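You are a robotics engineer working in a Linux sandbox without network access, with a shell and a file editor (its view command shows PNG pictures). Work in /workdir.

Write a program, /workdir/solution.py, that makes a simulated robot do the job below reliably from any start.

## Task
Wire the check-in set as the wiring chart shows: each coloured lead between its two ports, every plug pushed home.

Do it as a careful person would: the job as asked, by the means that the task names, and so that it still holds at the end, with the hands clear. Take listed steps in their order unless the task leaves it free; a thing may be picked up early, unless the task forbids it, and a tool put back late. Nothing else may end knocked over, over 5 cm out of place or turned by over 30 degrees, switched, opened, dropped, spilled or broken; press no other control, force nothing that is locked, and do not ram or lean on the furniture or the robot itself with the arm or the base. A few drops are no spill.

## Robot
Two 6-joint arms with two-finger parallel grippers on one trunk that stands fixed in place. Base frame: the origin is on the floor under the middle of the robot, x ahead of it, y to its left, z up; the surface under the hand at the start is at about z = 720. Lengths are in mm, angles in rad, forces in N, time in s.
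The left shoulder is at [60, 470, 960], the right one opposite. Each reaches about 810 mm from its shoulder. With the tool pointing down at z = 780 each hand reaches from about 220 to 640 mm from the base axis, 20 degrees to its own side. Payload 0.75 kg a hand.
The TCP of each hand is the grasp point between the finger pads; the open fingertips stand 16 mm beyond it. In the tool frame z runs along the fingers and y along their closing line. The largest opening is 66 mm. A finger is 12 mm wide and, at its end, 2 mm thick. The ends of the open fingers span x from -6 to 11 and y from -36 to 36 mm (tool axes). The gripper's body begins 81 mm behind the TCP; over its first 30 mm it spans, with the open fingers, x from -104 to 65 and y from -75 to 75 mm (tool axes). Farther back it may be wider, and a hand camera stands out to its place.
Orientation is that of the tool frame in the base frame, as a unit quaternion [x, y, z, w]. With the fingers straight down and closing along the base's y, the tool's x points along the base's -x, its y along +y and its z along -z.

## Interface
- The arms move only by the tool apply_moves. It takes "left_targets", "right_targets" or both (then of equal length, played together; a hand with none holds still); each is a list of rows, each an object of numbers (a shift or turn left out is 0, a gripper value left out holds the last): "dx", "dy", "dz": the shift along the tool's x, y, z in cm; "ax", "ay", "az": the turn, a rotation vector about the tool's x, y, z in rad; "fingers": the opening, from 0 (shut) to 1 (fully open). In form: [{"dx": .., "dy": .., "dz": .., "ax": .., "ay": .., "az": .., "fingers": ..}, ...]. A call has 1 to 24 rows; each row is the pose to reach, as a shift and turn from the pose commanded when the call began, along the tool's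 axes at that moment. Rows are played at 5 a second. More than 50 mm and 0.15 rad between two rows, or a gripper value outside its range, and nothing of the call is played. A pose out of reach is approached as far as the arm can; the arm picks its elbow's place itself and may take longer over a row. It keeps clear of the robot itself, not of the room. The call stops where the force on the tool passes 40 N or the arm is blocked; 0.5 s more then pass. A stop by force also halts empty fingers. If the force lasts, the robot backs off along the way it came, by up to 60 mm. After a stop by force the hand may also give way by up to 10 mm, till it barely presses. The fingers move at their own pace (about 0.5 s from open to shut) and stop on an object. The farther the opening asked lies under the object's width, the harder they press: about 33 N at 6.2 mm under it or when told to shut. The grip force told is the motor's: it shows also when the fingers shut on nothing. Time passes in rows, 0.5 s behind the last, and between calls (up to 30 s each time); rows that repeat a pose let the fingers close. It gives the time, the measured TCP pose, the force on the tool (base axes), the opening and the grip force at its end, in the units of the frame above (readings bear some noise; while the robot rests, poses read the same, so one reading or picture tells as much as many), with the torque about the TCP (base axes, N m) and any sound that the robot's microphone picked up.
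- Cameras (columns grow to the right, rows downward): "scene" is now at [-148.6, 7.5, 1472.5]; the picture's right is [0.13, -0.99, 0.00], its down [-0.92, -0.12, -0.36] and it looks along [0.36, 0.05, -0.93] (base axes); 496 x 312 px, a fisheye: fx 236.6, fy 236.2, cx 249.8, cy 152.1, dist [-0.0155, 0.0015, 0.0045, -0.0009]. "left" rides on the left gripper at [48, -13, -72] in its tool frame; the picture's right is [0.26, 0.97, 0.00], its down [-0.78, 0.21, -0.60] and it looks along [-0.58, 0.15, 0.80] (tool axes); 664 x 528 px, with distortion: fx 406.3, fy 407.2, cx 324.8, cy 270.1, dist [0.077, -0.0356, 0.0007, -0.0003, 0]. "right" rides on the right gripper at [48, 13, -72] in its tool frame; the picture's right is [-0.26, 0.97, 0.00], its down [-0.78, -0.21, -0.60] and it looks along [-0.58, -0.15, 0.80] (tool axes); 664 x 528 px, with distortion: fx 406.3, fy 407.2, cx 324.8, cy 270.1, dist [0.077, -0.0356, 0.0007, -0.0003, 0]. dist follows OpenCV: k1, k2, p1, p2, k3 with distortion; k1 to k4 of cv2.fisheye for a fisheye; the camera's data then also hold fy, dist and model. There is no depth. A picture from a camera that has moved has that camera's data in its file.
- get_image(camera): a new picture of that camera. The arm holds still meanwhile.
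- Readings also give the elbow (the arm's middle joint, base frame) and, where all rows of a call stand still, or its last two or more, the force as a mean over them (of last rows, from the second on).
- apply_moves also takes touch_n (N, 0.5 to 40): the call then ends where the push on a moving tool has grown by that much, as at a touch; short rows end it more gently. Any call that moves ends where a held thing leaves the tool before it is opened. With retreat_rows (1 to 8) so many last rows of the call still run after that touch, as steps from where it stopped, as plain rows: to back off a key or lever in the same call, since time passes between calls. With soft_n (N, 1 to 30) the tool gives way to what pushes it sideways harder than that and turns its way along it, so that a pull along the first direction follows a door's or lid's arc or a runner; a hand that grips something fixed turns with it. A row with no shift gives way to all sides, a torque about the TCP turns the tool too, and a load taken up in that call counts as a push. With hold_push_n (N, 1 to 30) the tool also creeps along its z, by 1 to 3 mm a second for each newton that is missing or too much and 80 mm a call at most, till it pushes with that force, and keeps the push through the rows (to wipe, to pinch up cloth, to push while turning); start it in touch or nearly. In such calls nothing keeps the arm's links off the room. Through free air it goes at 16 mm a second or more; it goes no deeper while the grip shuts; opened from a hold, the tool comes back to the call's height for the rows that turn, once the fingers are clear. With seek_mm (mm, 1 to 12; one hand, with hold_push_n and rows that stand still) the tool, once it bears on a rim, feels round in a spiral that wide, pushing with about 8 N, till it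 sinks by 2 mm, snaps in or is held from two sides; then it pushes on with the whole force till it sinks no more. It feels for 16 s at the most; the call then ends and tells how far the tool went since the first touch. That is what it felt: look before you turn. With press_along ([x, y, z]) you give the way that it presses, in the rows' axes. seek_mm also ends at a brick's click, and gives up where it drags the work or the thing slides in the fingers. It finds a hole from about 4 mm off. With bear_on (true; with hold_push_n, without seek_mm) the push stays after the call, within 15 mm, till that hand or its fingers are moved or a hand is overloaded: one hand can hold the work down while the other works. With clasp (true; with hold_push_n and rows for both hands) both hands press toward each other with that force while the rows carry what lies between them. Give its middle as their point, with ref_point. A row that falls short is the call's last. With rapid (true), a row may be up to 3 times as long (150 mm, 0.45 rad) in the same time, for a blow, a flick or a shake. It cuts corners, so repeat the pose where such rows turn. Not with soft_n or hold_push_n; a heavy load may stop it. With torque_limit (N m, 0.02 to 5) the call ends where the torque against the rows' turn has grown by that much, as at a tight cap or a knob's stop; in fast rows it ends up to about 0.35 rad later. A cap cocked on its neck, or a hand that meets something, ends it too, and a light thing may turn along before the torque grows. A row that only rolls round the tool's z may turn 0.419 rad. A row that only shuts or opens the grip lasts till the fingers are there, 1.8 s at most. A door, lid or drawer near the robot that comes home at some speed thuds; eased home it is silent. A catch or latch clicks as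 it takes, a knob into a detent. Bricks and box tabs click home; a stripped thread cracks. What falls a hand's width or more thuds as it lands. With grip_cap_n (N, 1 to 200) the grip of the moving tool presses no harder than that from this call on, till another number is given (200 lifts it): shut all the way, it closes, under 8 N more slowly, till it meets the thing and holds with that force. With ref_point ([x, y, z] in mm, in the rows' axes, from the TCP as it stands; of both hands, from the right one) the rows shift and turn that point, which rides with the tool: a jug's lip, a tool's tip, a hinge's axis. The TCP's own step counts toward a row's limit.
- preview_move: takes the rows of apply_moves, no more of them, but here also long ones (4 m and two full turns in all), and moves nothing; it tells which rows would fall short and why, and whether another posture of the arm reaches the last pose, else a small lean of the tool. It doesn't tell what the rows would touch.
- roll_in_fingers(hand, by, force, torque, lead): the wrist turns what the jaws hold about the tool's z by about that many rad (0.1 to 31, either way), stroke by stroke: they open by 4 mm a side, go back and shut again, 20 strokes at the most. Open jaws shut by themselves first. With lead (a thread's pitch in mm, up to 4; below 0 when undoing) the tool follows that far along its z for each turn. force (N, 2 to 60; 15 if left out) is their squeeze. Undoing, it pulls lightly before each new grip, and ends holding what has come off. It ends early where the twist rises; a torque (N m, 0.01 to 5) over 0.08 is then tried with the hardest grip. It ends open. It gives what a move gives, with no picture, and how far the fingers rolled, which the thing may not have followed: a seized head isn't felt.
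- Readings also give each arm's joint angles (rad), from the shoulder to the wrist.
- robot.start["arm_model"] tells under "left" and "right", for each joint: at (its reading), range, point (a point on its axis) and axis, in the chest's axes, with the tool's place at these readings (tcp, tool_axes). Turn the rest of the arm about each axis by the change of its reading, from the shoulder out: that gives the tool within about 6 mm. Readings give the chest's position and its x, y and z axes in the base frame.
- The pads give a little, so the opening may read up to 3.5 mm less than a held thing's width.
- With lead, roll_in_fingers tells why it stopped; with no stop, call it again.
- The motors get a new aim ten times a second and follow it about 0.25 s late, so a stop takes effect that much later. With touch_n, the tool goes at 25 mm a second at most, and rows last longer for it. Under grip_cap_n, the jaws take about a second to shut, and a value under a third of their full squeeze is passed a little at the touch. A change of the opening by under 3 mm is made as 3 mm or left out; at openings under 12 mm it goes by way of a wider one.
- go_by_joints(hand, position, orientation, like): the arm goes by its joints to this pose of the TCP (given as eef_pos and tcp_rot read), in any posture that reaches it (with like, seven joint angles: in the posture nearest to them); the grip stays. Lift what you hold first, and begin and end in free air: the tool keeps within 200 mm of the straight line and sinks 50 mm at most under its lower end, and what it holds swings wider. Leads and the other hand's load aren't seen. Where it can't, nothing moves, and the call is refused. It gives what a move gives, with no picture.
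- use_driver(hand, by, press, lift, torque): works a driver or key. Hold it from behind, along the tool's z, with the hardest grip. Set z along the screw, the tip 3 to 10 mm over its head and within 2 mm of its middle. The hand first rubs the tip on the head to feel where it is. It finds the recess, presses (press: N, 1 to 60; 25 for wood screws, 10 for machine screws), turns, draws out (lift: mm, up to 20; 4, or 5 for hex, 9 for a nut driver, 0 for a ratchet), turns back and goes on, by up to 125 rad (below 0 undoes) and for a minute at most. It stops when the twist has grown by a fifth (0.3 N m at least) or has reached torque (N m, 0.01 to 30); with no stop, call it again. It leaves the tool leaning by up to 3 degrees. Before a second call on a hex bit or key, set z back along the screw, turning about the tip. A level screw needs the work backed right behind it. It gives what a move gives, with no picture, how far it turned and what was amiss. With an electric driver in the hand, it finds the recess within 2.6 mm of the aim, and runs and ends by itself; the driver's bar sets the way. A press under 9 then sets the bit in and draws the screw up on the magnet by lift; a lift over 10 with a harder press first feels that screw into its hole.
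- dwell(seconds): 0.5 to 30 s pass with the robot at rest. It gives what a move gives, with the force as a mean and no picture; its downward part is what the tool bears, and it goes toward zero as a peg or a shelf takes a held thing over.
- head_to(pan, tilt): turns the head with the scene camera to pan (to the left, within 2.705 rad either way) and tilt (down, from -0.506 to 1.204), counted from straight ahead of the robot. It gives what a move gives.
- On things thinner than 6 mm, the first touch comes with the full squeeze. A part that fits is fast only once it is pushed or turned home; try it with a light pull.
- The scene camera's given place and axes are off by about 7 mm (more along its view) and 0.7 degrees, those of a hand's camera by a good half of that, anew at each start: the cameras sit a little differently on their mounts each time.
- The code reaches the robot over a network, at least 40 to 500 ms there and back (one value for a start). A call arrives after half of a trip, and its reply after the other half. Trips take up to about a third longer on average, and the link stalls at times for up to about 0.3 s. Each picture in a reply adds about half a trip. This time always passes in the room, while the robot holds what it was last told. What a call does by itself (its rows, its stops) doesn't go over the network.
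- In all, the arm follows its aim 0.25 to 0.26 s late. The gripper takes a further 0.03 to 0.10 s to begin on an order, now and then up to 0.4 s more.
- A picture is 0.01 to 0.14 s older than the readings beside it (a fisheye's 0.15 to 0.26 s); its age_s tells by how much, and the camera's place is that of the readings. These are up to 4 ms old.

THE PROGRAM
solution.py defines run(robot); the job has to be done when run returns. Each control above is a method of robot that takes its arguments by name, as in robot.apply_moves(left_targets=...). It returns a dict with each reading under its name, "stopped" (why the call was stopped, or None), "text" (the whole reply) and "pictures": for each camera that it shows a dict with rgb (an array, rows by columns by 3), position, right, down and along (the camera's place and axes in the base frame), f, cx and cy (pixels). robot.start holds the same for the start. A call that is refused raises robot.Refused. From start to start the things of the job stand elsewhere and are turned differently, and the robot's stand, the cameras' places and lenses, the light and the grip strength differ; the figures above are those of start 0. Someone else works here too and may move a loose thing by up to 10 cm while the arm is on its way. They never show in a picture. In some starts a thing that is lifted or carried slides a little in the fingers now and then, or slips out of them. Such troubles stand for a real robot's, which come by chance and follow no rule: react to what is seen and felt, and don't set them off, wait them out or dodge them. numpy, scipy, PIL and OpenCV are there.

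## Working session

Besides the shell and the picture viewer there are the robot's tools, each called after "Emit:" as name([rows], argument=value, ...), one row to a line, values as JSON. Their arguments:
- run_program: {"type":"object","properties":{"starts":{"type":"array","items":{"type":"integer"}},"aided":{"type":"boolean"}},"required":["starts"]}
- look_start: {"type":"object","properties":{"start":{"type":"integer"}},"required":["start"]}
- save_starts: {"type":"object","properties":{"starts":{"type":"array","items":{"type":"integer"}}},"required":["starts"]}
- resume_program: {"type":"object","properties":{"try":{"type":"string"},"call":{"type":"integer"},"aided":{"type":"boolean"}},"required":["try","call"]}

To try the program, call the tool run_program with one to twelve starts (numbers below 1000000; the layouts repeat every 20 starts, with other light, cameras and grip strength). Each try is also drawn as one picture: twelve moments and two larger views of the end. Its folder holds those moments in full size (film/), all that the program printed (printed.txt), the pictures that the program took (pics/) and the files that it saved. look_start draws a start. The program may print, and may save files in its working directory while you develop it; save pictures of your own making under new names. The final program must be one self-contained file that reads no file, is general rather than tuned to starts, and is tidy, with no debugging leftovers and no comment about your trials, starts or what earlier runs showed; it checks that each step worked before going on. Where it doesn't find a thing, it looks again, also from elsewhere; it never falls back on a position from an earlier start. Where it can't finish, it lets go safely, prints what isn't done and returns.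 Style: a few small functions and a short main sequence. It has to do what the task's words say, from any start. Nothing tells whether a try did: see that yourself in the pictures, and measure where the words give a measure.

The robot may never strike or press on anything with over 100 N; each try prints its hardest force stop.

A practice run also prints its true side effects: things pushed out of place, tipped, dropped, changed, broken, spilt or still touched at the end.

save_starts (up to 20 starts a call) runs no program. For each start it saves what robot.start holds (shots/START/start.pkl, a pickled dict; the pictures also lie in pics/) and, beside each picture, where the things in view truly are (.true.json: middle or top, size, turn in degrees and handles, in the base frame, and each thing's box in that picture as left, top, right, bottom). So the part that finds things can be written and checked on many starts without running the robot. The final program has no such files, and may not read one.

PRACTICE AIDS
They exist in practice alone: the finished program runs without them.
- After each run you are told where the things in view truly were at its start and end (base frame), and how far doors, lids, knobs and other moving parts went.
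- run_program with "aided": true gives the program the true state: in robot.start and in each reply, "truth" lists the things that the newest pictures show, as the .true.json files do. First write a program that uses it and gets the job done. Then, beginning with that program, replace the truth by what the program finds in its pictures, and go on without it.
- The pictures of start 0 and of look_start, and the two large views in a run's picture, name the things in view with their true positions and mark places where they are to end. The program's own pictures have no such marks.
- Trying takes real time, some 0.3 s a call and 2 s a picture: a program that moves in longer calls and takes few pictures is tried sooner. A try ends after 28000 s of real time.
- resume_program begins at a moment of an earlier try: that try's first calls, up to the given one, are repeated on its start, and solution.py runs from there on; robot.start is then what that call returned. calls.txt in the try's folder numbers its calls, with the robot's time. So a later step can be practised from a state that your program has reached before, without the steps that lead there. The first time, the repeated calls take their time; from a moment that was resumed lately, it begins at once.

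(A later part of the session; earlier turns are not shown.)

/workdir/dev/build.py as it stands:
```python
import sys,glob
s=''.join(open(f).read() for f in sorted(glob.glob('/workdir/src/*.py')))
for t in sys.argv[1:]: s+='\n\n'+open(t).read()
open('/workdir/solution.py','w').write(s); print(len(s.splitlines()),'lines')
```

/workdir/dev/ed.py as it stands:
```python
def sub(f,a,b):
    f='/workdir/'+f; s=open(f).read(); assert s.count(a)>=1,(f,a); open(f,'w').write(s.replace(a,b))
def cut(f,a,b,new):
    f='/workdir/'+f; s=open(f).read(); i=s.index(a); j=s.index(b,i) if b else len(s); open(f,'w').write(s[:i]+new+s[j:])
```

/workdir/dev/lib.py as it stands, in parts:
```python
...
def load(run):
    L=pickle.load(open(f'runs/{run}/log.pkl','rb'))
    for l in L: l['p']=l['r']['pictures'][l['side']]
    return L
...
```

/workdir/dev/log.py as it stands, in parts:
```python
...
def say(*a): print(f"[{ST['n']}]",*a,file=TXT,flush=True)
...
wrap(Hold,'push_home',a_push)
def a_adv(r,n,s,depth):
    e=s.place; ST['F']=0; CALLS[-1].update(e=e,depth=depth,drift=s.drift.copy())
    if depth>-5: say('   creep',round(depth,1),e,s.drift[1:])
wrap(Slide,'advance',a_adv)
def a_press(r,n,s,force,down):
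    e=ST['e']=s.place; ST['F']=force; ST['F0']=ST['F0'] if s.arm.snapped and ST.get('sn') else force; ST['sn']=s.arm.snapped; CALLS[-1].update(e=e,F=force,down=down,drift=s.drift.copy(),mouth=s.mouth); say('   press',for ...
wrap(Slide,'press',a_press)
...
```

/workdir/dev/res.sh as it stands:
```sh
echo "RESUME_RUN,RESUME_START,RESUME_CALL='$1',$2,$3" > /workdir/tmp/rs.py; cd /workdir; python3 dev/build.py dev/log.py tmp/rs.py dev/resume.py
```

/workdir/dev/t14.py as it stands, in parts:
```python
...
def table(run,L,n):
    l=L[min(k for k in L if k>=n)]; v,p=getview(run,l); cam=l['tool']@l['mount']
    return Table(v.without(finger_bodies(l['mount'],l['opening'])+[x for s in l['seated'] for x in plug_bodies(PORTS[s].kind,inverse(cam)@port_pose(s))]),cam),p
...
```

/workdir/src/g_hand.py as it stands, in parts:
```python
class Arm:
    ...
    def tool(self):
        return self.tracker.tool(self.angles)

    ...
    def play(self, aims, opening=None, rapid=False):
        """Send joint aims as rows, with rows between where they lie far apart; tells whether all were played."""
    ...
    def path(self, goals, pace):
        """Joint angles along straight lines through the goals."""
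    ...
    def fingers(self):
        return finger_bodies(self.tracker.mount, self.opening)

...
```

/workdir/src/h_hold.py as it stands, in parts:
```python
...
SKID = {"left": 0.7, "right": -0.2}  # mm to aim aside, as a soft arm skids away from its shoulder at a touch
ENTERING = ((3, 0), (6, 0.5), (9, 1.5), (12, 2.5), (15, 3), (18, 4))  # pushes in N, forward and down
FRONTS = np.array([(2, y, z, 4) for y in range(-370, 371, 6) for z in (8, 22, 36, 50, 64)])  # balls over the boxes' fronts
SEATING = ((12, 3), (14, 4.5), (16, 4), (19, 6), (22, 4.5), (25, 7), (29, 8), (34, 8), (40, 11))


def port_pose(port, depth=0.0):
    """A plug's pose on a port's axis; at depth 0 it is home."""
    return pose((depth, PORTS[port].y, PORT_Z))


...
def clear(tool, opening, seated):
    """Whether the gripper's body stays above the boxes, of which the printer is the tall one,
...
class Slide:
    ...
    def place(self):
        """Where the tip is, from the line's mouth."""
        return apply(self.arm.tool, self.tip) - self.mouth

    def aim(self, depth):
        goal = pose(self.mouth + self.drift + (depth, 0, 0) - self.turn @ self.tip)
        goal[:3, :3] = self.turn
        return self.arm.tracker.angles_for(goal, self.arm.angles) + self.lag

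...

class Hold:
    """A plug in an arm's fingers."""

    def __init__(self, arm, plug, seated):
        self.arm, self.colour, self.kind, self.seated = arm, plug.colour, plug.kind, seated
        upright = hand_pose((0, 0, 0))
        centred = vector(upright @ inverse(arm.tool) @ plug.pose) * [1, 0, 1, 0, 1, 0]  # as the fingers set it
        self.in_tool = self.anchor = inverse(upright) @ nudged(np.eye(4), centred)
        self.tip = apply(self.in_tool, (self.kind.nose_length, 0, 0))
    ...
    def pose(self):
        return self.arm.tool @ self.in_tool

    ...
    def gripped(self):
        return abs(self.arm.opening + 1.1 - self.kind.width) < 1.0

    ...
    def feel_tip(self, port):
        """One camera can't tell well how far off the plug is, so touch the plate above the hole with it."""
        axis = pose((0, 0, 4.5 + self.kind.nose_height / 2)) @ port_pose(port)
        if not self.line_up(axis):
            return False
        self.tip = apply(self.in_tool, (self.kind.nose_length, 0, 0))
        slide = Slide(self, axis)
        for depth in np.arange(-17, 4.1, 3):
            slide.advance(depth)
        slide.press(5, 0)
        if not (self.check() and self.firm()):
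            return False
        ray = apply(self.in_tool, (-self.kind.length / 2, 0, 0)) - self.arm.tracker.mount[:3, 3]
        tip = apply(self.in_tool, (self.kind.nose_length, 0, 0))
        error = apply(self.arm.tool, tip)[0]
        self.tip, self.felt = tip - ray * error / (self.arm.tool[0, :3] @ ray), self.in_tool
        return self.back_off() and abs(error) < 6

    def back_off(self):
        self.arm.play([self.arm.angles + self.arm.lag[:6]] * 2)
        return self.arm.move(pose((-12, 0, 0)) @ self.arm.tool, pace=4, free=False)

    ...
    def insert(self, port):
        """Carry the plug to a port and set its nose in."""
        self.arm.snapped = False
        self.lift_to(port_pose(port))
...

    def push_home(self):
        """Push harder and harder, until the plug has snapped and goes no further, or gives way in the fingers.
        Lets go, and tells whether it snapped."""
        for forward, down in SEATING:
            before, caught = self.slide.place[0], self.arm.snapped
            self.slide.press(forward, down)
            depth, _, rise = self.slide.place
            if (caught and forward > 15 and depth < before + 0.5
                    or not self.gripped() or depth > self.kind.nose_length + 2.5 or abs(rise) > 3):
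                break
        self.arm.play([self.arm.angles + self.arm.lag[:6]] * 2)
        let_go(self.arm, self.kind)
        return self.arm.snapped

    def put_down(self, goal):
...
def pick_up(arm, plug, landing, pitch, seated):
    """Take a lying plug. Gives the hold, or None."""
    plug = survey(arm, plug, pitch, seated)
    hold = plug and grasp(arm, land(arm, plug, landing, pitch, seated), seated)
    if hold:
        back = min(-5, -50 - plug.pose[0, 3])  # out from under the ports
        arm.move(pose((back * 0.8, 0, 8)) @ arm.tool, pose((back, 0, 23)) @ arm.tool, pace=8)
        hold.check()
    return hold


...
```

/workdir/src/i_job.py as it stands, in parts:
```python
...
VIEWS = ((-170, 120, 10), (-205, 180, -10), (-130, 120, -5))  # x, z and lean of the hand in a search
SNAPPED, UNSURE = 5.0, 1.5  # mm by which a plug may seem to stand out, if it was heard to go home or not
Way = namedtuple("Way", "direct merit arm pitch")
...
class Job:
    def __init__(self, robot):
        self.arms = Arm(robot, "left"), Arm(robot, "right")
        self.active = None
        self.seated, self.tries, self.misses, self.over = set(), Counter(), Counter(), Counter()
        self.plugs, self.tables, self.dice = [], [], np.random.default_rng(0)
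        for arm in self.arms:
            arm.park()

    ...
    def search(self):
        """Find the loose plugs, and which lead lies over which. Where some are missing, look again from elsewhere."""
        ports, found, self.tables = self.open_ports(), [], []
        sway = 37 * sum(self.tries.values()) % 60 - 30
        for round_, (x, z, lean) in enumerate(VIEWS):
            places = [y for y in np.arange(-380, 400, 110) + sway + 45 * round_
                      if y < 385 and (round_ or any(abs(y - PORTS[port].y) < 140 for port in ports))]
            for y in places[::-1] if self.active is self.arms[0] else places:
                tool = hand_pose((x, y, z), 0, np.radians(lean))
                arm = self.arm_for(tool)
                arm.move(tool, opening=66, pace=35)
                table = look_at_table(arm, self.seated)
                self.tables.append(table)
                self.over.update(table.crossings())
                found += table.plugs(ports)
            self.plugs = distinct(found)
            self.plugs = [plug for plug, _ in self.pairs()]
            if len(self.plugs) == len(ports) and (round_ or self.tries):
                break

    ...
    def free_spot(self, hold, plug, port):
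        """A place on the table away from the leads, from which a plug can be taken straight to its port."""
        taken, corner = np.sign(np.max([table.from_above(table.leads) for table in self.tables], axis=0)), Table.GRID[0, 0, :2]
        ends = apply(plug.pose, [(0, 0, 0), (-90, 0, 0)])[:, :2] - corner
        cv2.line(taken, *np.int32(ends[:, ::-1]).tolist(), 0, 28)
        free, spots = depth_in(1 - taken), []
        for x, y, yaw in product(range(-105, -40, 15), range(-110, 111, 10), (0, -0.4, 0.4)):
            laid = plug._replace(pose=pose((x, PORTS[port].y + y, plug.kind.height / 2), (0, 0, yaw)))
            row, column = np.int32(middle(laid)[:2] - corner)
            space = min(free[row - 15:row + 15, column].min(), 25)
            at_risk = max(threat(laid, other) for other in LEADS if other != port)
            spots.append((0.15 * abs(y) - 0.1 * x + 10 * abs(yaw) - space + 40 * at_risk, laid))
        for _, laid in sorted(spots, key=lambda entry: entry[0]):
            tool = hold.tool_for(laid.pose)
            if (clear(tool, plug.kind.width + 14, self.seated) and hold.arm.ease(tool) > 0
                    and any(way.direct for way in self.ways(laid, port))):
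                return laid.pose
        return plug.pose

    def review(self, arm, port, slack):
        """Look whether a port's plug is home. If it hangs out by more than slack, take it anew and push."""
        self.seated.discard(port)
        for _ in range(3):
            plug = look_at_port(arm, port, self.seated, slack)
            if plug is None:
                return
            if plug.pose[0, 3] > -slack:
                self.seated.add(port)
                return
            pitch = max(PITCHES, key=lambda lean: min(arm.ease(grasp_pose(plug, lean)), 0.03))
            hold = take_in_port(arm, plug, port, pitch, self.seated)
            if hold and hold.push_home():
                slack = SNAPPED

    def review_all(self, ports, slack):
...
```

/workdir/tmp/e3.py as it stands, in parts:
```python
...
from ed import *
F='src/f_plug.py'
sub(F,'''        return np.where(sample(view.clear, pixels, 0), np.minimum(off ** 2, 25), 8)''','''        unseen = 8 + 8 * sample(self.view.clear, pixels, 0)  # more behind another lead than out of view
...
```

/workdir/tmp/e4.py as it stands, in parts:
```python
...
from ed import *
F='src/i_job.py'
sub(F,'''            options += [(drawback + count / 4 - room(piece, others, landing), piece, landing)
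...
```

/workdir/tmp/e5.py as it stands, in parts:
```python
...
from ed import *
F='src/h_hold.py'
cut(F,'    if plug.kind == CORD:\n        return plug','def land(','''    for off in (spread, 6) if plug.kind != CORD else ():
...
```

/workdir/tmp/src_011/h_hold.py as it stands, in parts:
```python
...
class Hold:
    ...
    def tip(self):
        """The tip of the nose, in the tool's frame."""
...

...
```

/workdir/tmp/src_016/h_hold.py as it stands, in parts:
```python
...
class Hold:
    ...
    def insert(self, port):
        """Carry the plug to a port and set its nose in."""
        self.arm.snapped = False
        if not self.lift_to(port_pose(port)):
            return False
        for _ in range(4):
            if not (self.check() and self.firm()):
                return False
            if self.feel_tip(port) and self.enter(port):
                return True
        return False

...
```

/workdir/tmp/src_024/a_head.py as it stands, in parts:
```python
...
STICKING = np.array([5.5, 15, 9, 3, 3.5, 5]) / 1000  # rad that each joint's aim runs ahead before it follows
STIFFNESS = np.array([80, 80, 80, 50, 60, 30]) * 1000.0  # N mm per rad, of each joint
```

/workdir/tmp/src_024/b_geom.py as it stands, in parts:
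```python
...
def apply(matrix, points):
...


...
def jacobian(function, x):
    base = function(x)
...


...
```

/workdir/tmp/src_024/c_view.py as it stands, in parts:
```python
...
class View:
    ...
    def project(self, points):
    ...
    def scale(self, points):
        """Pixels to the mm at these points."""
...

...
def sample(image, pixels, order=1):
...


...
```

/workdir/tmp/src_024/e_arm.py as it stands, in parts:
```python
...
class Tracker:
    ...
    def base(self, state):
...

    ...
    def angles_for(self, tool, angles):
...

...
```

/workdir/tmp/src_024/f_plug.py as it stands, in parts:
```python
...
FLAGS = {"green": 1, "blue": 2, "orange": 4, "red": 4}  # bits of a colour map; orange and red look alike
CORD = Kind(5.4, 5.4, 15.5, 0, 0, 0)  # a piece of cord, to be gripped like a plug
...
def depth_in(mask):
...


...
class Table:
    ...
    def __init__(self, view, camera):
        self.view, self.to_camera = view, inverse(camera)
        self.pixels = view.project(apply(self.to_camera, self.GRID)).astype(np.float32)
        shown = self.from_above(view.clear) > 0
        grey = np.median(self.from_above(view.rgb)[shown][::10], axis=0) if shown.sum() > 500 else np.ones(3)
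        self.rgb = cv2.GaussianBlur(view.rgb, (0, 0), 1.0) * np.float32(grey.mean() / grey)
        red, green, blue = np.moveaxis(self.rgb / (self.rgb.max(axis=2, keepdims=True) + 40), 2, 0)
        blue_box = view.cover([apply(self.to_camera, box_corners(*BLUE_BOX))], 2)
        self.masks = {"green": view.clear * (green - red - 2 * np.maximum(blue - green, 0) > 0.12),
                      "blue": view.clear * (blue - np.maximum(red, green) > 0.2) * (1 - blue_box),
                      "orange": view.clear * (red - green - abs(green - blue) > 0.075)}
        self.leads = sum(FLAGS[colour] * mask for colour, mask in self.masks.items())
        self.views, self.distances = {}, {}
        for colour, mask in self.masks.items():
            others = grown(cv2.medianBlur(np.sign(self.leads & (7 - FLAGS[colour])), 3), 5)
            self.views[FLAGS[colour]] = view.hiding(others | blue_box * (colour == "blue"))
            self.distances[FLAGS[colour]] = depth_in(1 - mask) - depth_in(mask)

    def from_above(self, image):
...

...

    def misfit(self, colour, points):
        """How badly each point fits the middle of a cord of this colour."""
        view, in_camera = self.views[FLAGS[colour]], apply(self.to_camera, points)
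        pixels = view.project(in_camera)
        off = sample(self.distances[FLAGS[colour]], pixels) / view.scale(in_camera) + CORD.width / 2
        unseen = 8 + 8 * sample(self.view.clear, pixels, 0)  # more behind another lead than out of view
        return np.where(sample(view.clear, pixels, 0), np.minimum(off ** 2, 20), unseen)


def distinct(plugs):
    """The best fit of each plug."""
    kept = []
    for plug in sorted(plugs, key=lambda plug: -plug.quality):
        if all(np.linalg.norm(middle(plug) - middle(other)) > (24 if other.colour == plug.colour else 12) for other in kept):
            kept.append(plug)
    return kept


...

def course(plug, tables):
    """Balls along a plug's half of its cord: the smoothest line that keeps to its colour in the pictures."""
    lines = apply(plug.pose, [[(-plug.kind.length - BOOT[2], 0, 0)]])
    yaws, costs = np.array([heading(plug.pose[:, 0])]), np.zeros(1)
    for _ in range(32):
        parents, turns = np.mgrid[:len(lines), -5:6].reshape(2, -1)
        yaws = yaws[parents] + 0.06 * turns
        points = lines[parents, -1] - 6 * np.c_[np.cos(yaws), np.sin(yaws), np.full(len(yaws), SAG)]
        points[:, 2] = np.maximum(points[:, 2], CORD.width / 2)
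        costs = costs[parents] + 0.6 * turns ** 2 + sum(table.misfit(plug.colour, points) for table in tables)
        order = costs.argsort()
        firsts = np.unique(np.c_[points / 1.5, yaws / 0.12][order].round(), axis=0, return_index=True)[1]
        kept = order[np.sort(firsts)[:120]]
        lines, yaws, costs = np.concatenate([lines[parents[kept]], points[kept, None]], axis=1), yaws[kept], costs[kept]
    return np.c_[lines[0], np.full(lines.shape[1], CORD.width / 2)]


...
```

Emit:
resume_program(try="029_start54", call=180)

```text
start 54: the program ran to its end; ended at 352 s after 15 calls; force stops 1, the hardest at 40 N; side effects: checkin orange lead b is still touched; picture: runs/034_start54/film.png
truly, at the start (base frame, mm): green lead middle [300.0, 64.0, 723.0]; green plug middle [365.0, 173.0, 725.0], turned -64.0 degrees; green plug middle [429.0, 57.0, 725.0], turned -60.0 degrees; orange lead middle [292.0, -83.0, 724.0]; orange plug middle [391.0, -6.0, 725.0], turned -81.0 degrees; orange plug middle [412.0, -127.0, 725.0], turned -85.0 degrees; blue lead middle [280.0, -109.0, 723.0]; blue plug middle [406.0, -68.0, 727.0], turned -99.0 degrees; blue plug middle [375.0, -196.0, 727.0], turned -102.0 degrees; red lead middle [271.0, -316.0, 723.0]; red plug middle [394.0, -277.0, 726.0], turned -103.0 degrees; red plug middle [365.0, -405.0, 726.0], turned -103.0 degrees
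truly, at the end (base frame, mm): green lead middle [300.0, 64.0, 723.0]; green plug middle [365.0, 173.0, 725.0], turned -64.0 degrees; green plug middle [429.0, 57.0, 725.0], turned -60.0 degrees; orange lead middle [358.0, 63.0, 740.0]; orange plug middle [466.0, 128.0, 761.0], turned -90.0 degrees; orange plug middle [466.0, -4.0, 761.0], turned -90.0 degrees; blue lead middle [280.0, -109.0, 723.0]; blue plug middle [406.0, -68.0, 727.0], turned -99.0 degrees; blue plug middle [375.0, -196.0, 727.0], turned -102.0 degrees; red lead middle [271.0, -316.0, 723.0]; wiring chart middle [744.0, -3.0, 853.0], turned -97.0 degrees; short rail middle [325.0, 397.0, 728.0], turned 0.0 degrees; short rail middle [325.0, 443.0, 728.0], turned 0.0 degrees; long rail middle [380.0, 489.0, 728.0], turned 0.0 degrees; long rail middle [380.0, 535.0, 728.0], turned 0.0 degrees; side wall middle [425.0, 588.0, 754.0], turned 0.0 degrees
029 54 180 right 0.0023008518128713185
q [1.02, 0.99, 1.03, -0.61, 0.88, 1.33]
K [68, 230, 311, 57, 138, 6] [0.84, 0.94, 0.68, 0.91, 0.81, 0.35]
real per nominal
 [[2.04, 0.99, 0.63, -1.86], [1.78, 2.36, 1.22, -4.09], [0.23, 0.08, 2.63, 0.43]]
```

Emit:
resume_program(try="029_start54", call=100)

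```text
start 54: the program ran to its end; ended at 218 s after 15 calls; force stops 0; side effects: checkin orange lead a is still touched; picture: runs/035_start54/film.png
truly, at the start (base frame, mm): green lead middle [300.0, 64.0, 723.0]; green plug middle [365.0, 173.0, 725.0], turned -64.0 degrees; green plug middle [429.0, 57.0, 725.0], turned -60.0 degrees; orange lead middle [292.0, -83.0, 724.0]; orange plug middle [391.0, -6.0, 725.0], turned -81.0 degrees; orange plug middle [412.0, -127.0, 725.0], turned -85.0 degrees; blue lead middle [280.0, -109.0, 723.0]; blue plug middle [406.0, -68.0, 727.0], turned -99.0 degrees; blue plug middle [375.0, -196.0, 727.0], turned -102.0 degrees; red lead middle [271.0, -316.0, 723.0]; red plug middle [394.0, -277.0, 726.0], turned -103.0 degrees; red plug middle [365.0, -405.0, 726.0], turned -103.0 degrees
truly, at the end (base frame, mm): green lead middle [300.0, 64.0, 723.0]; green plug middle [365.0, 173.0, 725.0], turned -64.0 degrees; green plug middle [429.0, 57.0, 725.0], turned -60.0 degrees; orange lead middle [346.0, 29.0, 733.0]; orange plug middle [466.0, 128.0, 761.0], turned -90.0 degrees; orange plug middle [415.0, -120.0, 725.0], turned -127.0 degrees; blue lead middle [280.0, -109.0, 723.0]; blue plug middle [406.0, -68.0, 727.0], turned -99.0 degrees; blue plug middle [375.0, -196.0, 727.0], turned -102.0 degrees; red lead middle [271.0, -316.0, 723.0]; red plug middle [394.0, -277.0, 726.0], turned -103.0 degrees; red plug middle [365.0, -405.0, 726.0], turned -103.0 degrees; wiring chart middle [744.0, -3.0, 853.0], turned -97.0 degrees; short rail middle [325.0, 397.0, 728.0], turned 0.0 degrees; short rail middle [325.0, 443.0, 728.0], turned 0.0 degrees; long rail middle [380.0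, 489.0, 728.0], turned 0.0 degrees
029 54 100 left 0.00010932600975266382
q [0.84, 0.7, 1.63, -0.79, 0.57, 1.44]
K [83, 256, 255, 53, 131, 9] [0.97, 0.97, 0.94, 0.89, 0.95, 0.3]
real per nominal
 [[2.08, -1.06, -0.06, -3.27], [-1.02, 2.17, 0.08, 4.0], [0.04, -0.41, 3.03, 0.66]]
```

```bash
cd /workdir; rm -rf tmp/src_029; cp -r src tmp/src_029; cat > tmp/e.py <<'E'
import sys; sys.path.insert(0,'/workdir/dev')
from ed import *
sub('src/a_head.py','[80, 80, 80, 50, 60, 30]','[80, 240, 250, 52, 130, 30]')
# ---- memory
sub('src/f_plug.py','''        self.views, self.distances = {}, {}
        for colour, mask in self.masks.items():
''','''        self.views = {}
        for colour in self.masks:
''')
sub('src/f_plug.py','''            self.distances[FLAGS[colour]] = depth_in(1 - mask) - depth_in(mask)
''','')
cut('src/f_plug.py','    def misfit(self','def distinct','''
class Sketch:
    """The little that is kept of a picture of the table: where the cords of each colour lie."""

    def __init__(self, table):
        self.view, self.to_camera = copy.copy(table.view), table.to_camera
        self.view.rgb = None
        self.taken = np.sign(table.from_above(table.leads))
        self.clear = {flag: view.clear for flag, view in table.views.items()}
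        self.distances = {FLAGS[colour]: np.int8(np.clip(4 * (depth_in(1 - mask) - depth_in(mask)), -127, 127))
                          for colour, mask in table.masks.items()}  # in quarters of a pixel

    def misfit(self, colour, points):
        """How badly each point fits the middle of a cord of this colour."""
        in_camera = apply(self.to_camera, points)
        pixels = self.view.project(in_camera)
        off = sample(self.distances[FLAGS[colour]], pixels) / 4 / self.view.scale(in_camera) + CORD.width / 2
        unseen = 8 + 8 * sample(self.view.clear, pixels, 0)  # more behind another lead than out of view
        return np.where(sample(self.clear[FLAGS[colour]], pixels, 0), np.minimum(off ** 2, 20), unseen)


''')
sub('src/f_plug.py','def course(plug, tables):','def course(plug, sketches):')
sub('src/f_plug.py','sum(table.misfit(plug.colour, points) for table in tables)','sum(sketch.misfit(plug.colour, points) for sketch in sketches)')
sub('src/i_job.py','self.tables.append(table)','self.sketches.append(Sketch(table))')
sub('src/i_job.py','np.sign(np.max([table.from_above(table.leads) for table in self.tables], axis=0))','np.max([sketch.taken for sketch in self.sketches], axis=0)')
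sub('src/i_job.py','self.tables','self.sketches')
# ---- review
sub('src/i_job.py','SNAPPED, UNSURE = 5.0, 1.5','SNAPPED, UNSURE = 5.0, 0.8')
sub('src/i_job.py','''        for _ in range(3):
            plug = look_at_port''','''        for _ in range(4):
            plug = look_at_port''')
sub('src/i_job.py','''            if hold and hold.push_home():
                slack = SNAPPED
''','''            if hold:
                slack = SNAPPED if hold.push_home() else slack + 0.3
''')
# ---- pressing
cut('src/h_hold.py','ENTERING = ','FRONTS','''ENTERING = ((5, 0), (10, 1), (15, 2.5), (20, 4), (25, 6), (30, 8))  # pushes in N, forward and down
''')
cut('src/h_hold.py','SEATING = ','\n\ndef port_pose','''SEATING = ((20, 0, 0), (26, -1, 0), (28, -3, 0), (29, -1, 2.5), (29, -1, -2.5), (29, 2, 0), (29, -5, 0),
           (38, -2, 0), (48, -2, 0), (48, 0, 0))  # pushes in N, and the degrees of pitch and yaw by which they rock the plug
''')
cut('src/h_hold.py','    def aim(self, depth):','class Hold','''    def aim(self, depth, rock=(0, 0)):
        goal = pose(turn=np.radians([0, *rock]))
        goal[:3, :3] = goal[:3, :3] @ self.turn
        goal[:3, 3] = self.mouth + self.drift + (depth, 0, 0) - goal[:3, :3] @ self.tip
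        return self.arm.tracker.angles_for(goal, self.arm.angles) + self.lag

    def advance(self, depth):
        self.drift[1:] -= 0.35 * (self.place[1:] - (SKID[self.arm.side], 0))
        self.arm.play([self.aim(depth)] * 2)

    def recentre(self):
        """Move the line to where the hole has guided the tip."""
        self.mouth = self.mouth + self.place * (0, 1, 0)

    def press(self, forward, down, rock=(0, 0)):
        """Push and ease off again. The fingers hold above the plug's axis, so a straight push needs
        a downward part; more of it if the plug has begun to rear up."""
        slopes = jacobian(lambda angles: apply(self.arm.tracker.tool(angles), self.tip), self.arm.angles)[1]
        force = (forward, 0, -down) - forward * self.place * (0, 0.1, 0.1)
        rest, strain = self.aim(self.place[0] + 1, rock), slopes.T @ force / STIFFNESS
        shares = (0.7, 1, 1, 1, 1) if forward < 35 else (1, 1, 1)
        self.arm.play([rest + share * strain for share in (*shares, 5 / forward)], rapid=True)


''')
sub('src/h_hold.py','slide.press(5, 0)','slide.press(9, 0)')
cut('src/h_hold.py','    def push_home(self):','        self.arm.play([self.arm.angles + self.arm.lag[:6]] * 2)\n        let_go','''    def push_home(self):
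        """A plug only snaps in when it is straight, so push and rock it, until it has snapped and goes
        no further, or gives way in the fingers. Lets go, and tells whether it snapped."""
        rock = (0, 0)
        for forward, *next_rock in SEATING:
            before, caught = self.slide.place[0], self.arm.snapped
            rock = rock if caught else next_rock
            self.slide.recentre()
            self.slide.press(forward, 0.28 * forward, rock)
            depth, _, rise = self.slide.place
            if (caught and forward > 25 and depth < before + 0.5
                    or not self.gripped() or depth > self.kind.nose_length + 3 or abs(rise) > 3):
                break
''')
sub('dev/log.py','def a_press(r,n,s,force,down):','def a_press(r,n,s,force,down,rock=(0,0)):')
sub('dev/log.py',"say('   press',force,down,e,","say('   press',force,rock,peek(s),e,")
sub('dev/log.py','def a_adv(r,n,s,depth):','''def peek(s):
    if not ST['truth']: return ''
    s.arm.robot.get_image(camera=s.arm.side); b=s.arm.tracker.base(s.arm.tracker.state); o=np.array([481 if b[0,3]<506 else 531,-50 if b[1,3]>-75 else -100,720])
    T=[t for t in ST['truth'] if t['name'].endswith('plug') and np.linalg.norm(t['centre']-o-s.mouth-(-18,0,0))<16]
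    return 'TRUE '+' '.join(f"{t['centre']-o-s.mouth} tilt {t['tilt']} turn {t.get('turn')}" for t in T)
def a_adv(r,n,s,depth):''')
E
python3 tmp/e.py; python3 dev/build.py dev/log.py; python3 - <<'E'
import json,glob
f=glob.glob('/workdir/shots/53/pics/*scene*.true.json')[0]; d=json.load(open(f)); print([t for t in (d if isinstance(d,list) else d['things']) if 'plug' in t['name']][0])
E
grep -n "tables\|Table(" dev/t2[38].py | head
```

```text
1580 lines
{'name': 'green plug', 'centre': [400.0, 200.0, 725.0], 'size': [14.0, 11.0, 42.0], 'yaw': -93.0, 'tilt': 90, 'foot_top_z': [720.0, 731.0]}
dev/t28.py:14:    job.tables=[table(run,L,x)[0] for x in ns]; job.plugs=distinct(p for t in job.tables for p in t.plugs(job.open_ports()))
dev/t28.py:24:            for x,y,z,r in course(p,job.tables): cv2.circle(im,(int((430-y)*.9),int((20-x)*.9)),2,(255,255,0) if p.pose[2,3]>20 else (255,255,255),-1)
```

```bash
cd /workdir; sed -i "s/t.get('turn')/t.get('yaw')/" dev/log.py; sed -i "s/job.tables=\[table(run,L,x)\[0\] for x in ns\]; job.plugs=distinct(p for t in job.tables for/TT=[table(run,L,x)[0] for x in ns]; job.sketches=[Sketch(t) for t in TT]; job.plugs=distinct(p for t in TT for/; s/course(p,job.tables)/course(p,job.sketches)/" dev/t28.py; python3 dev/build.py dev/log.py
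```

```text
1580 lines
```

Emit:
run_program(starts=[52,53,54,56], aided=true)

```text
start 52: the program ran to its end; ended at 1122 s after 768 calls; force stops 0; side effects: none; picture: runs/036_start52/film.png
truly, at the start (base frame, mm): green lead middle [341.0, 174.0, 723.0]; green plug middle [406.0, 284.0, 725.0], turned -61.0 degrees; green plug middle [470.0, 169.0, 725.0], turned -61.0 degrees; orange lead middle [323.0, 51.0, 725.0]; orange plug middle [437.0, 105.0, 726.0], turned -95.0 degrees; orange plug middle [430.0, -19.0, 725.0], turned -96.0 degrees; blue lead middle [376.0, 7.0, 723.0]; blue plug middle [502.0, 39.0, 727.0], turned -105.0 degrees; blue plug middle [467.0, -88.0, 727.0], turned -106.0 degrees; red lead middle [363.0, -375.0, 723.0]; red plug middle [445.0, -276.0, 726.0], turned -70.0 degrees; red plug middle [490.0, -400.0, 726.0], turned -70.0 degrees
truly, at the end (base frame, mm): green lead middle [413.0, 141.0, 741.0]; green plug middle [516.0, 238.0, 761.0], turned -90.0 degrees; orange lead middle [444.0, 2.0, 748.0]; orange plug middle [515.0, 127.0, 761.0], turned -87.0 degrees; blue lead middle [410.0, -162.0, 738.0]; red lead middle [414.0, -248.0, 742.0]; red plug middle [516.0, -354.0, 761.0], turned -90.0 degrees; short rail middle [375.0, 397.0, 728.0], turned 0.0 degrees; short rail middle [375.0, 443.0, 728.0], turned 0.0 degrees; long rail middle [430.0, 489.0, 728.0], turned 0.0 degrees; long rail middle [430.0, 535.0, 728.0], turned 0.0 degrees; side wall middle [475.0, 588.0, 754.0], turned 0.0 degrees; side wall middle [475.0, 632.0, 754.0], turned 0.0 degrees; wall stand middle [475.0, 610.0, 728.0], turned -90.0 degrees; red goal wall middle [364.0, 755.0, 750.0], turned -90.0 degrees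; corner post middle [304.0, 760.0, 762.0], turned -90.0 degrees
solution.py:618: RuntimeWarning: overflow encountered in multiply
  self.distances = {FLAGS[colour]: np.int8(np.clip(4 * (depth_in(1 - mask) - depth_in(mask)), -127, 127))
[43] r30 bLAN [-52, -41, -15] f0.7 in@5 ok@28-29/1.5,0.1 x-1.2 DOOR LOCKS
[125] l30 oC [-78, 154, -5] f-0.3 in@15 ok@20-26/0.8,-0.3 x-0.0 KEY WRITER
[211] r35 oA [-79, 10, -17] f1.1 in@10 ok@26-28ss/1.1,-0.6 x-0.2 USB 2
[295] DRAW bLAN [-19, 90, 42] drag r0.5 [-100, 21, 38] by [-56.3   0. ] L(0,0,21)r5 w1.9
[327] r30 bLAN [-63, 69, 44] L(16,0,0,32)r5 put
[370] l30 gA [-48, 226, 29] f1.1 in@5 ok@26-28ss/1.4,0.4 x-0.3 USB 1
[451] l30 gC [-113, 343, 46] f-0.1 in@15 ok@20-28/0.3,-0.5 x-0.2 PRINTER
[533] r16 rDC [-71, -221, 20] f1.5 in@5 ok@26-28/0.5,-1.1 x-1.2 DC IN
[610] r25 rDC [-28, -347, -35] f0.0 in@5 ok@26-28/0.8,-0.9 x-0.2 POWER
[683] r30 bLAN [-77, -17, -1] f0.6 in@5 ok@26-28s/1.8,-0.3 x0.3 LAN 2
review x-0.2 x-0.8 x-1.4 x-0.2 x-1.0 x-0.5 x0.4 x-0.2
All leads are plugged in.
calls 768 t 1121.3 cpu 65 MB 206

start 53: the program ran to its end; ended at 1149 s after 759 calls; force stops 1, the hardest at 40 N; side effects: none; picture: runs/036_start53/film.png
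truly, at the start (base frame, mm): green lead middle [286.0, 141.0, 723.0]; green plug middle [400.0, 200.0, 725.0], turned -93.0 degrees; green plug middle [392.0, 68.0, 725.0], turned -93.0 degrees; orange lead middle [324.0, -12.0, 724.0]; orange plug middle [460.0, -11.0, 725.0], turned -119.0 degrees; orange plug middle [373.0, -133.0, 726.0], turned -126.0 degrees; blue lead middle [335.0, -156.0, 723.0]; blue plug middle [438.0, -76.0, 727.0], turned -88.0 degrees; blue plug middle [455.0, -209.0, 727.0], turned -83.0 degrees; red lead middle [307.0, -396.0, 723.0]; red plug middle [367.0, -282.0, 726.0], turned -59.0 degrees; red plug middle [436.0, -395.0, 726.0], turned -59.0 degrees; short rail middle [325.0, 397.0, 728.0], turned 0.0 degrees
truly, at the end (base frame, mm): green lead middle [363.0, 140.0, 740.0]; green plug middle [466.0, 42.0, 761.0], turned -91.0 degrees; orange lead middle [358.0, 63.0, 739.0]; orange plug middle [466.0, 128.0, 760.0], turned -90.0 degrees; orange plug middle [466.0, -4.0, 760.0], turned -90.0 degrees; blue lead middle [359.0, -166.0, 739.0]; blue plug middle [469.0, -240.0, 761.0], turned -90.0 degrees; red lead middle [364.0, -248.0, 742.0]; red plug middle [465.0, -354.0, 761.0], turned -91.0 degrees; short rail middle [325.0, 397.0, 728.0], turned 0.0 degrees; short rail middle [325.0, 443.0, 728.0], turned 0.0 degrees; long rail middle [380.0, 489.0, 728.0], turned 0.0 degrees; long rail middle [380.0, 535.0, 728.0], turned 0.0 degrees; side wall middle [425.0, 588.0, 754.0], turned 0.0 degrees; side wall middle [425.0, 632.0, 754.0], turned 0.0 degrees; wall stand middle [425.0, 610.0, 728.0], turned -90.0 degrees
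solution.py:618: RuntimeWarning: overflow encountered in multiply
  self.distances = {FLAGS[colour]: np.int8(np.clip(4 * (depth_in(1 - mask) - depth_in(mask)), -127, 127))
[50] l30 oC [-8, 32, -29] f-0.2 in@15 ok@26-28/0.7,-0.4 x-0.3 KEY WRITER
[135] r30 oA [-96, -89, -45] put
[172] l30 oA [-44, 46, 0] f1.4 in@10 ok@28-29sss/0.8,-0.3 x-1.4 USB 2
[258] r16 rDC [-31, -338, 32] f0.8 in@10 ok@26-28/0.2,-0.9 x-1.2 POWER
[359] r25 rDC [-100, -228, 7] f1.7 in@5 ok@26-28s/1.6,-0.4 x-0.4 DC IN
[442] r30 bLAN [-31, -26, 2] f1.8 in@5 ok@26-28s/1.4,-0.7 x-0.1 LAN 2
[522] r35 bLAN [-13, -158, 7] f0.1 in@5 ok@26-29/0.8,-0.3 x-0.6 DOOR LOCKS
[602] l30 gA [-74, 117, -4] f0.8 in@5 ok@26-28ss/0.9,-0.1 x-0.7 USB 1
[672] l30 gC [-66, 251, 7] f-1.0 in@15 ok@20-28/0.4,-0.5 x-0.5 PRINTER
review x-0.8 x-0.4 x-1.1 x-1.2 x-0.4 x-0.4 x-0.7 x-1.1
All leads are plugged in.
calls 759 t 1148.8 cpu 64 MB 205

start 54: the program ran to its end; ended at 902 s after 706 calls; force stops 1, the hardest at 40 N; side effects: none; picture: runs/036_start54/film.png
truly, at the start (base frame, mm): green lead middle [300.0, 64.0, 723.0]; green plug middle [365.0, 173.0, 725.0], turned -64.0 degrees; green plug middle [429.0, 57.0, 725.0], turned -60.0 degrees; orange lead middle [292.0, -83.0, 724.0]; orange plug middle [391.0, -6.0, 725.0], turned -81.0 degrees; orange plug middle [412.0, -127.0, 725.0], turned -85.0 degrees; blue lead middle [280.0, -109.0, 723.0]; blue plug middle [406.0, -68.0, 727.0], turned -99.0 degrees; blue plug middle [375.0, -196.0, 727.0], turned -102.0 degrees; red lead middle [271.0, -316.0, 723.0]; red plug middle [394.0, -277.0, 726.0], turned -103.0 degrees; red plug middle [365.0, -405.0, 726.0], turned -103.0 degrees
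truly, at the end (base frame, mm): green lead middle [363.0, 141.0, 739.0]; green plug middle [466.0, 238.0, 761.0], turned -90.0 degrees; orange lead middle [358.0, 62.0, 740.0]; orange plug middle [466.0, 128.0, 761.0], turned -90.0 degrees; blue lead middle [359.0, -173.0, 739.0]; blue plug middle [469.0, -240.0, 761.0], turned -90.0 degrees; red lead middle [364.0, -247.0, 743.0]; red plug middle [466.0, -142.0, 761.0], turned -89.0 degrees; red plug middle [466.0, -354.0, 761.0], turned -90.0 degrees; short rail middle [325.0, 397.0, 728.0], turned 0.0 degrees; short rail middle [325.0, 443.0, 728.0], turned 0.0 degrees; long rail middle [380.0, 489.0, 728.0], turned 0.0 degrees; long rail middle [380.0, 535.0, 728.0], turned 0.0 degrees; side wall middle [425.0, 588.0, 754.0], turned 0.0 degrees; side wall middle [425.0, 632.0, 754.0], turned 0.0 degrees; wall stand middle [425.0, 610.0, 728.0], turned -90.0 degrees
solution.py:618: RuntimeWarning: overflow encountered in multiply
  self.distances = {FLAGS[colour]: np.int8(np.clip(4 * (depth_in(1 - mask) - depth_in(mask)), -127, 127))
[44] l30 oC [-75, 46, 8] f-0.2 in@15 ok@20-26/0.7,-0.7 x1.1 KEY WRITER
[128] r30 oA [-53, -78, -36] f1.2 in@10 ok@20-28ss/1.1,-0.7 x-0.2 USB 2
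[215] r30 rDC [-71, -230, -14] f1.4 in@10 ok@26-28/1.7,-0.4 x0.1 DC IN
[299] r16 rDC [-102, -361, -51] f1.5 in@10 ok@28-29/1.9,-1.1 x-0.2 POWER
[383] l30 gA [-39, 114, 31] f1.0 in@10 ok@26-28ss/1.0,-0.7 x-1.3 USB 1
[465] l30 gC [-102, 230, 25] f-0.4 in@15 ok@20-28/0.7,-0.7 x-0.8 PRINTER
[546] r30 bLAN [-94, -148, -12] f-0.8 in@5 ok@26-28/1.2,-0.2 x-0.1 DOOR LOCKS
[619] r30 bLAN [-60, -16, 13] f0.8 in@5 ok@26-28s/1.1,-0.6 x-0.4 LAN 2
review x-0.4 x-0.5 x-0.6 x-0.6 x-0.4 x-1.3 x-1.3 x-0.8
All leads are plugged in.
calls 706 t 901.4 cpu 55 MB 205

start 56: the program ran to its end; ended at 737 s after 692 calls; force stops 2, the hardest at 50 N; side effects: none; picture: runs/036_start56/film.png
truly, at the start (base frame, mm): green lead middle [260.0, 65.0, 724.0]; green plug middle [351.0, 156.0, 725.0], turned -75.0 degrees; green plug middle [384.0, 28.0, 725.0], turned -75.0 degrees; orange lead middle [272.0, 3.0, 723.0]; orange plug middle [364.0, 92.0, 725.0], turned -77.0 degrees; orange plug middle [394.0, -37.0, 725.0], turned -77.0 degrees; blue lead middle [295.0, -151.0, 723.0]; blue plug middle [406.0, -82.0, 727.0], turned -88.0 degrees; blue plug middle [410.0, -214.0, 727.0], turned -88.0 degrees; red lead middle [272.0, -291.0, 723.0]; red plug middle [401.0, -282.0, 726.0], turned -117.0 degrees; red plug middle [341.0, -400.0, 726.0], turned -117.0 degrees; wiring chart middle [705.0, -171.0, 853.0], turned -91.0 degrees
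truly, at the end (base frame, mm): green lead middle [363.0, 142.0, 741.0]; green plug middle [466.0, 238.0, 761.0], turned -90.0 degrees; orange lead middle [358.0, 60.0, 740.0]; orange plug middle [466.0, 128.0, 761.0], turned -90.0 degrees; blue lead middle [359.0, -167.0, 739.0]; blue plug middle [469.0, -240.0, 761.0], turned -90.0 degrees; red lead middle [364.0, -248.0, 742.0]; red plug middle [466.0, -142.0, 761.0], turned -90.0 degrees; red plug middle [466.0, -354.0, 761.0], turned -90.0 degrees; short rail middle [325.0, 397.0, 728.0], turned 0.0 degrees; short rail middle [325.0, 443.0, 728.0], turned 0.0 degrees; long rail middle [380.0, 489.0, 728.0], turned 0.0 degrees; long rail middle [380.0, 535.0, 728.0], turned 0.0 degrees; side wall middle [425.0, 588.0, 754.0], turned 0.0 degrees; side wall middle [425.0, 632.0, 754.0], turned 0.0 degrees; wall stand middle [425.0, 610.0, 728.0], turned -90.0 degrees
solution.py:618: RuntimeWarning: overflow encountered in multiply
  self.distances = {FLAGS[colour]: np.int8(np.clip(4 * (depth_in(1 - mask) - depth_in(mask)), -127, 127))
[44] l30 gC [-116, 210, 14] f0.2 in@15 ok@26-28/0.9,-0.7 x-0.4 PRINTER
[129] l30 gA [-78, 79, -25] f0.9 in@10 ok@26-29sss/1.0,-0.7 x-0.2 USB 1
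[215] r30 oA [-72, 17, 13] f0.6 in@5 ok@26-28ss/1.3,-0.8 x-1.1 USB 2
[297] l30 oC [-102, 145, 10] f0.2 in@10 ok@26-28/0.9,-0.3 x0.1 KEY WRITER
[377] r30 bLAN [-63, -31, 2] f0.7 in@5 ok@26-28s/1.0,0.1 x-0.8 LAN 2
[454] r30 bLAN [-59, -163, 2] f-0.3 in@5 ok@26-29s/3.5,-0.6 x-0.3 DOOR LOCKS
[529] r20 rDC [-125, -356, -27] f0.8 in@10 ok@26-29/1.8,-1.1 x-0.3 POWER
[605] r30 rDC [-66, -238, -25] f1.0 in@10 ok@26-28/1.5,-0.8 x-0.1 DC IN
review x-0.4 x-0.7 x-0.6 x-0.5 x-1.0 x-0.8 x-0.5 x-0.0
All leads are plugged in.
calls 692 t 736.8 cpu 53 MB 205
```

```bash
cd /workdir; grep -h "press\|REPLY\|ENTER\|MEASURE" runs/036_start53/log.txt | cut -c1-200 | sed -n 1,75p
```

```text
[78]    press 9 (0, 0) TRUE [-22.   -0.1  -0.8] tilt 91 turn -90.0 [ 0.4  0.1 -1.4] [-0.1 -0.  -0.2] 12.9
[105]    press 5 (0, 0) TRUE [-21.   -0.1   0. ] tilt 91 turn -90.0 [ 0.8  0.3 -0.3] [ 0.4  0.2 -0.5] 12.9
[107]    press 10 (0, 0) TRUE [-20.   -0.1   0. ] tilt 91 turn -91.0 [ 1.9  0.2 -0.3] [ 0.5 -0.1 -0.7] 12.9
[109]    press 15 (0, 0) TRUE [-20.   -0.1   0. ] tilt 91 turn -90.0 [ 2.   0.2 -0.2] [ 0.4  0.2 -0.5] 12.9
[109] ENTER KEY WRITER True
[111]    press 20 [0, 0] TRUE [-17.   -0.3   0. ] tilt 91 turn -90.0 [ 4.8  0.2 -0.3] [ 0.  -0.1 -0.5] 12.9
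[112]    REPLY heard: snap
[113]    press 26 [-1, 0] TRUE [-15.   -0.5  -1. ] tilt 92 turn -90.0 [ 6.6 -0.1 -0.2] [ 0.5 -0.8 -0.6] 12.9
[115]    press 28 [-1, 0] TRUE [-15.   -0.3  -1. ] tilt 92 turn -90.0 [ 6.7 -0.1 -0.4] [ 0.5 -0.7 -0.4] 12.9
[120] MEASURE KEY WRITER [-0.3  0.5 -0.1  0.4 -1.2  0.5] 0.66
[201]    press 9 (0, 0) TRUE [-24.    0.   -2.8] tilt 91 turn -91.0 [-0.8 -0.6 -2.7] [ 0.2  0.  -0.4] 15.9
[228]    press 5 (0, 0) TRUE [-23.   0.   0.] tilt 90 turn -90.0 [ 1.6 -0.6 -0.7] [ 0.2 -0.  -0.4] 15.9
[230]    press 10 (0, 0) TRUE [-21.   0.   0.] tilt 90 turn -91.0 [ 3.2  0.  -0.6] [ 0.1 -0.  -0.5] 15.9
[230] ENTER USB 2 True
[232]    press 20 [0, 0] TRUE [-19.  -0.   0.] tilt 90 turn -91.0 [ 5.1  0.3 -0.7] [-0.  -0.1 -0.3] 15.9
[233]    REPLY stopped in row 4 (left hand): the arm was blocked; the commanded pose is now the measured one
[234]    press 26 [-1, 0] TRUE [-17.   -0.3   0. ] tilt 91 turn -91.0 [ 6.8  0.1 -0.8] [-0.  -1.2 -0.9] 15.9
[235]    REPLY heard: snap | stopped in row 4 (left hand): the arm was blocked; the commanded pose is now the measured one
[236]    press 28 [-3, 0] TRUE [-15.   -0.4  -1. ] tilt 93 turn -91.0 [ 8.8 -0.  -0.3] [ 0.1 -3.3 -0.9] 15.9
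[237]    REPLY stopped in row 4 (left hand): the arm was blocked; the commanded pose is now the measured one
[238]    press 29 [-3, 0] TRUE [-15.   -0.4  -1. ] tilt 93 turn -91.0 [ 8.8 -0.1 -0.3] [ 0.2 -3.  -0.9] 15.9
[243] MEASURE USB 2 [-1.4  0.3  0.   0.2 -0.  -0. ] 0.93
[291]    press 9 (0, 0) TRUE [-24.    0.   -2.2] tilt 89 turn -90.0 [-0.7 -0.8 -2.1] [-0.6  0.8 -0.1] 11.7
[318]    press 5 (0, 0) TRUE [-23.   0.   0.] tilt 89 turn -90.0 [ 1.  -1.2 -0.7] [0.  0.4 0.1] 11.7
[320]    press 10 (0, 0) TRUE [-22.   0.   0.] tilt 89 turn -90.0 [ 2.4 -1.4 -0.9] [-0.   0.1 -0.2] 11.7
[320] ENTER POWER True
[322]    press 20 [0, 0] TRUE [-19.    1.4   0. ] tilt 90 turn -90.0 [ 4.8  0.  -1. ] [ 0.  -0.   0.1] 11.7
[323]    REPLY heard: snap
[324]    press 26 [-1, 0] TRUE [-16.    1.3   0. ] tilt 90 turn -90.0 [ 8.4 -0.  -1. ] [ 0.1 -1.  -0. ] 11.7
[326]    press 28 [-1, 0] TRUE [-16.    1.3   0. ] tilt 90 turn -90.0 [ 8.2 -0.2 -0.9] [-0.2 -0.8  0.1] 11.7
[331] MEASURE POWER [-1.2  0.1 -0.  -0.1  0.3  0.1] 0.88
[388]    press 9 (0, 0) TRUE [-24.    1.   -1.2] tilt 90 turn -90.0 [-1.7  1.  -1. ] [0.1 0.2 0.3] 11.7
[415]    press 5 (0, 0) TRUE [-22.   0.   0.] tilt 90 turn -90.0 [ 2.5 -0.5 -0.6] [-0.3  0.1  0.1] 11.7
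[415] ENTER DC IN True
[417]    press 20 [0, 0] TRUE [-19.    0.5   0. ] tilt 90 turn -90.0 [ 5.   0.1 -0.4] [-0.2 -0.2  0. ] 11.7
[418]    REPLY heard: snap
[419]    press 26 [-1, 0] TRUE [-15.    0.4   0. ] tilt 91 turn -90.0 [ 9.5 -0.1 -0.4] [ 0.  -1.3 -0.1] 11.7
[420]    REPLY stopped in row 4 (right hand): the force on the tool passed its limit at 40 N (the readings are from after the stop); the commanded pose is now the measured one
[421]    press 28 [-1, 0] TRUE [-15.    0.5   0. ] tilt 90 turn -90.0 [ 9.6  0.4 -0.4] [-0.8 -0.8  0.3] 11.7
[426] MEASURE DC IN [-0.4  0.1  0.1 -0.2 -0.5  0.3] 0.82
[470]    press 9 (0, 0) TRUE [-25.    2.   -2.5] tilt 90 turn -90.0 [-1.3  1.5 -2.1] [ 0.1  0.5 -0. ] 14.7
[497]    press 5 (0, 0) TRUE [-22.   0.   0.] tilt 90 turn -90.0 [ 3.4 -0.8 -0.9] [-0.3  0.2  0.5] 14.7
[497] ENTER LAN 2 True
[499]    press 20 [0, 0] TRUE [-18.    0.8   0. ] tilt 90 turn -90.0 [ 7.4  0.3 -1. ] [ 0.2 -0.2  0.6] 14.7
[500]    REPLY heard: snap
[501]    press 26 [-1, 0] TRUE [-12.    0.5   0. ] tilt 91 turn -90.0 [13.3 -0.1 -0.7] [ 0.2 -1.1  0.2] 14.7
[502]    REPLY stopped in row 5 (right hand): the arm was blocked; the commanded pose is now the measured one
[503]    press 28 [-1, 0] TRUE [-12.    0.6   0. ] tilt 91 turn -90.0 [13.4  0.4 -0.7] [-0.6 -0.7  0.4] 14.7
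[508] MEASURE LAN 2 [-0.1 -0.  -0.1 -0.2 -1.2  0.8] 0.68
[553]    press 9 (0, 0) TRUE [-25.    1.   -1.5] tilt 90 turn -90.0 [-0.4  0.6 -2.3] [-0.2  0.5  0.1] 14.7
[580]    press 5 (0, 0) TRUE [-21.   0.   0.] tilt 90 turn -90.0 [ 3.7 -0.2 -0.1] [-0.3  0.3  0.1] 14.7
[580] ENTER DOOR LOCKS True
[582]    press 20 [0, 0] TRUE [-18.    0.2   0. ] tilt 90 turn -90.0 [ 7.4 -0.3 -0.4] [-0.2  0.2 -0.1] 14.7
[583]    REPLY heard: snap
[584]    press 26 [-1, 0] TRUE [-13.    0.5   0. ] tilt 91 turn -90.0 [11.7  0.1 -0.2] [ 0.1 -0.7 -0. ] 14.7
[586]    press 28 [-1, 0] TRUE [-12.    0.4   0. ] tilt 91 turn -90.0 [12.7 -0.1 -0.3] [-0.1 -0.5 -0. ] 14.7
[588]    press 29 [-1, 0] TRUE [-12.    0.6   0. ] tilt 91 turn -90.0 [12.8 -0.  -0.3] [-0.1 -0.9 -0. ] 14.7
[593] MEASURE DOOR LOCKS [-0.6 -0.   0.   0.  -0.5 -0.2] 0.83
[630]    press 9 (0, 0) TRUE [-24.   -1.   -0.8] tilt 90 turn -90.0 [-0.  -0.8 -1. ] [ 0.1  0.2 -0. ] 15.9
[657]    press 5 (0, 0) TRUE [-22.   0.   2.] tilt 86 turn -90.0 [ 2.7 -0.5  0.3] [-0.2  0.1 -0.3] 15.9
[657] ENTER USB 1 True
[659]    press 20 [0, 0] TRUE [-18.    0.5   1. ] tilt 86 turn -90.0 [7.  0.7 0.1] [-0.3 -0.2 -0.2] 15.9
[660]    REPLY heard: snap | stopped in row 5 (left hand): the arm was blocked; the commanded pose is now the measured one
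[661]    press 26 [-1, 0] TRUE [-15.   -0.2   1. ] tilt 87 turn -90.0 [ 9.   0.3 -0. ] [-0.3 -1.  -0.1] 15.9
[662]    REPLY stopped in row 5 (left hand): the arm was blocked; the commanded pose is now the measured one
[663]    press 28 [-1, 0] TRUE [-15.   -0.5   1. ] tilt 87 turn -90.0 [ 8.9  0.  -0.1] [-0.3 -0.9 -0.1] 15.9
[668] MEASURE USB 1 [-0.7  0.4  0.  -0.   3.6  0.6] 0.75
[699]    press 9 (0, 0) TRUE [-22.   -1.5  -0.8] tilt 90 turn -89.0 [ 0.1 -0.8 -1.4] [0.1 0.  0. ] 12.9
[726]    press 5 (0, 0) TRUE [-21.    0.5   0. ] tilt 90 turn -90.0 [0.4 0.1 0. ] [ 0.2  0.1 -0.2] 12.9
[728]    press 10 (0, 0) TRUE [-20.   -0.5   0. ] tilt 90 turn -89.0 [ 1.6 -0.3 -0.1] [-0.  -0.1 -0.1] 12.9
[730]    press 15 (0, 0) TRUE [-19.   -0.5   0. ] tilt 90 turn -90.0 [ 2.  -0.4 -0.3] [-0.   0.1 -0.2] 12.9
[730] ENTER PRINTER True
[731]    REPLY heard: snap
[732]    press 20 [0, 0] TRUE [-17.   -0.1   0. ] tilt 90 turn -90.0 [ 4.9 -0.1 -0.1] [-0.1 -0.1 -0.2] 12.9
[734]    press 26 [0, 0] TRUE [-15.    0.1   0. ] tilt 90 turn -90.0 [ 6.5 -0.2 -0.6] [-0.  -0.2 -0.4] 12.9
```

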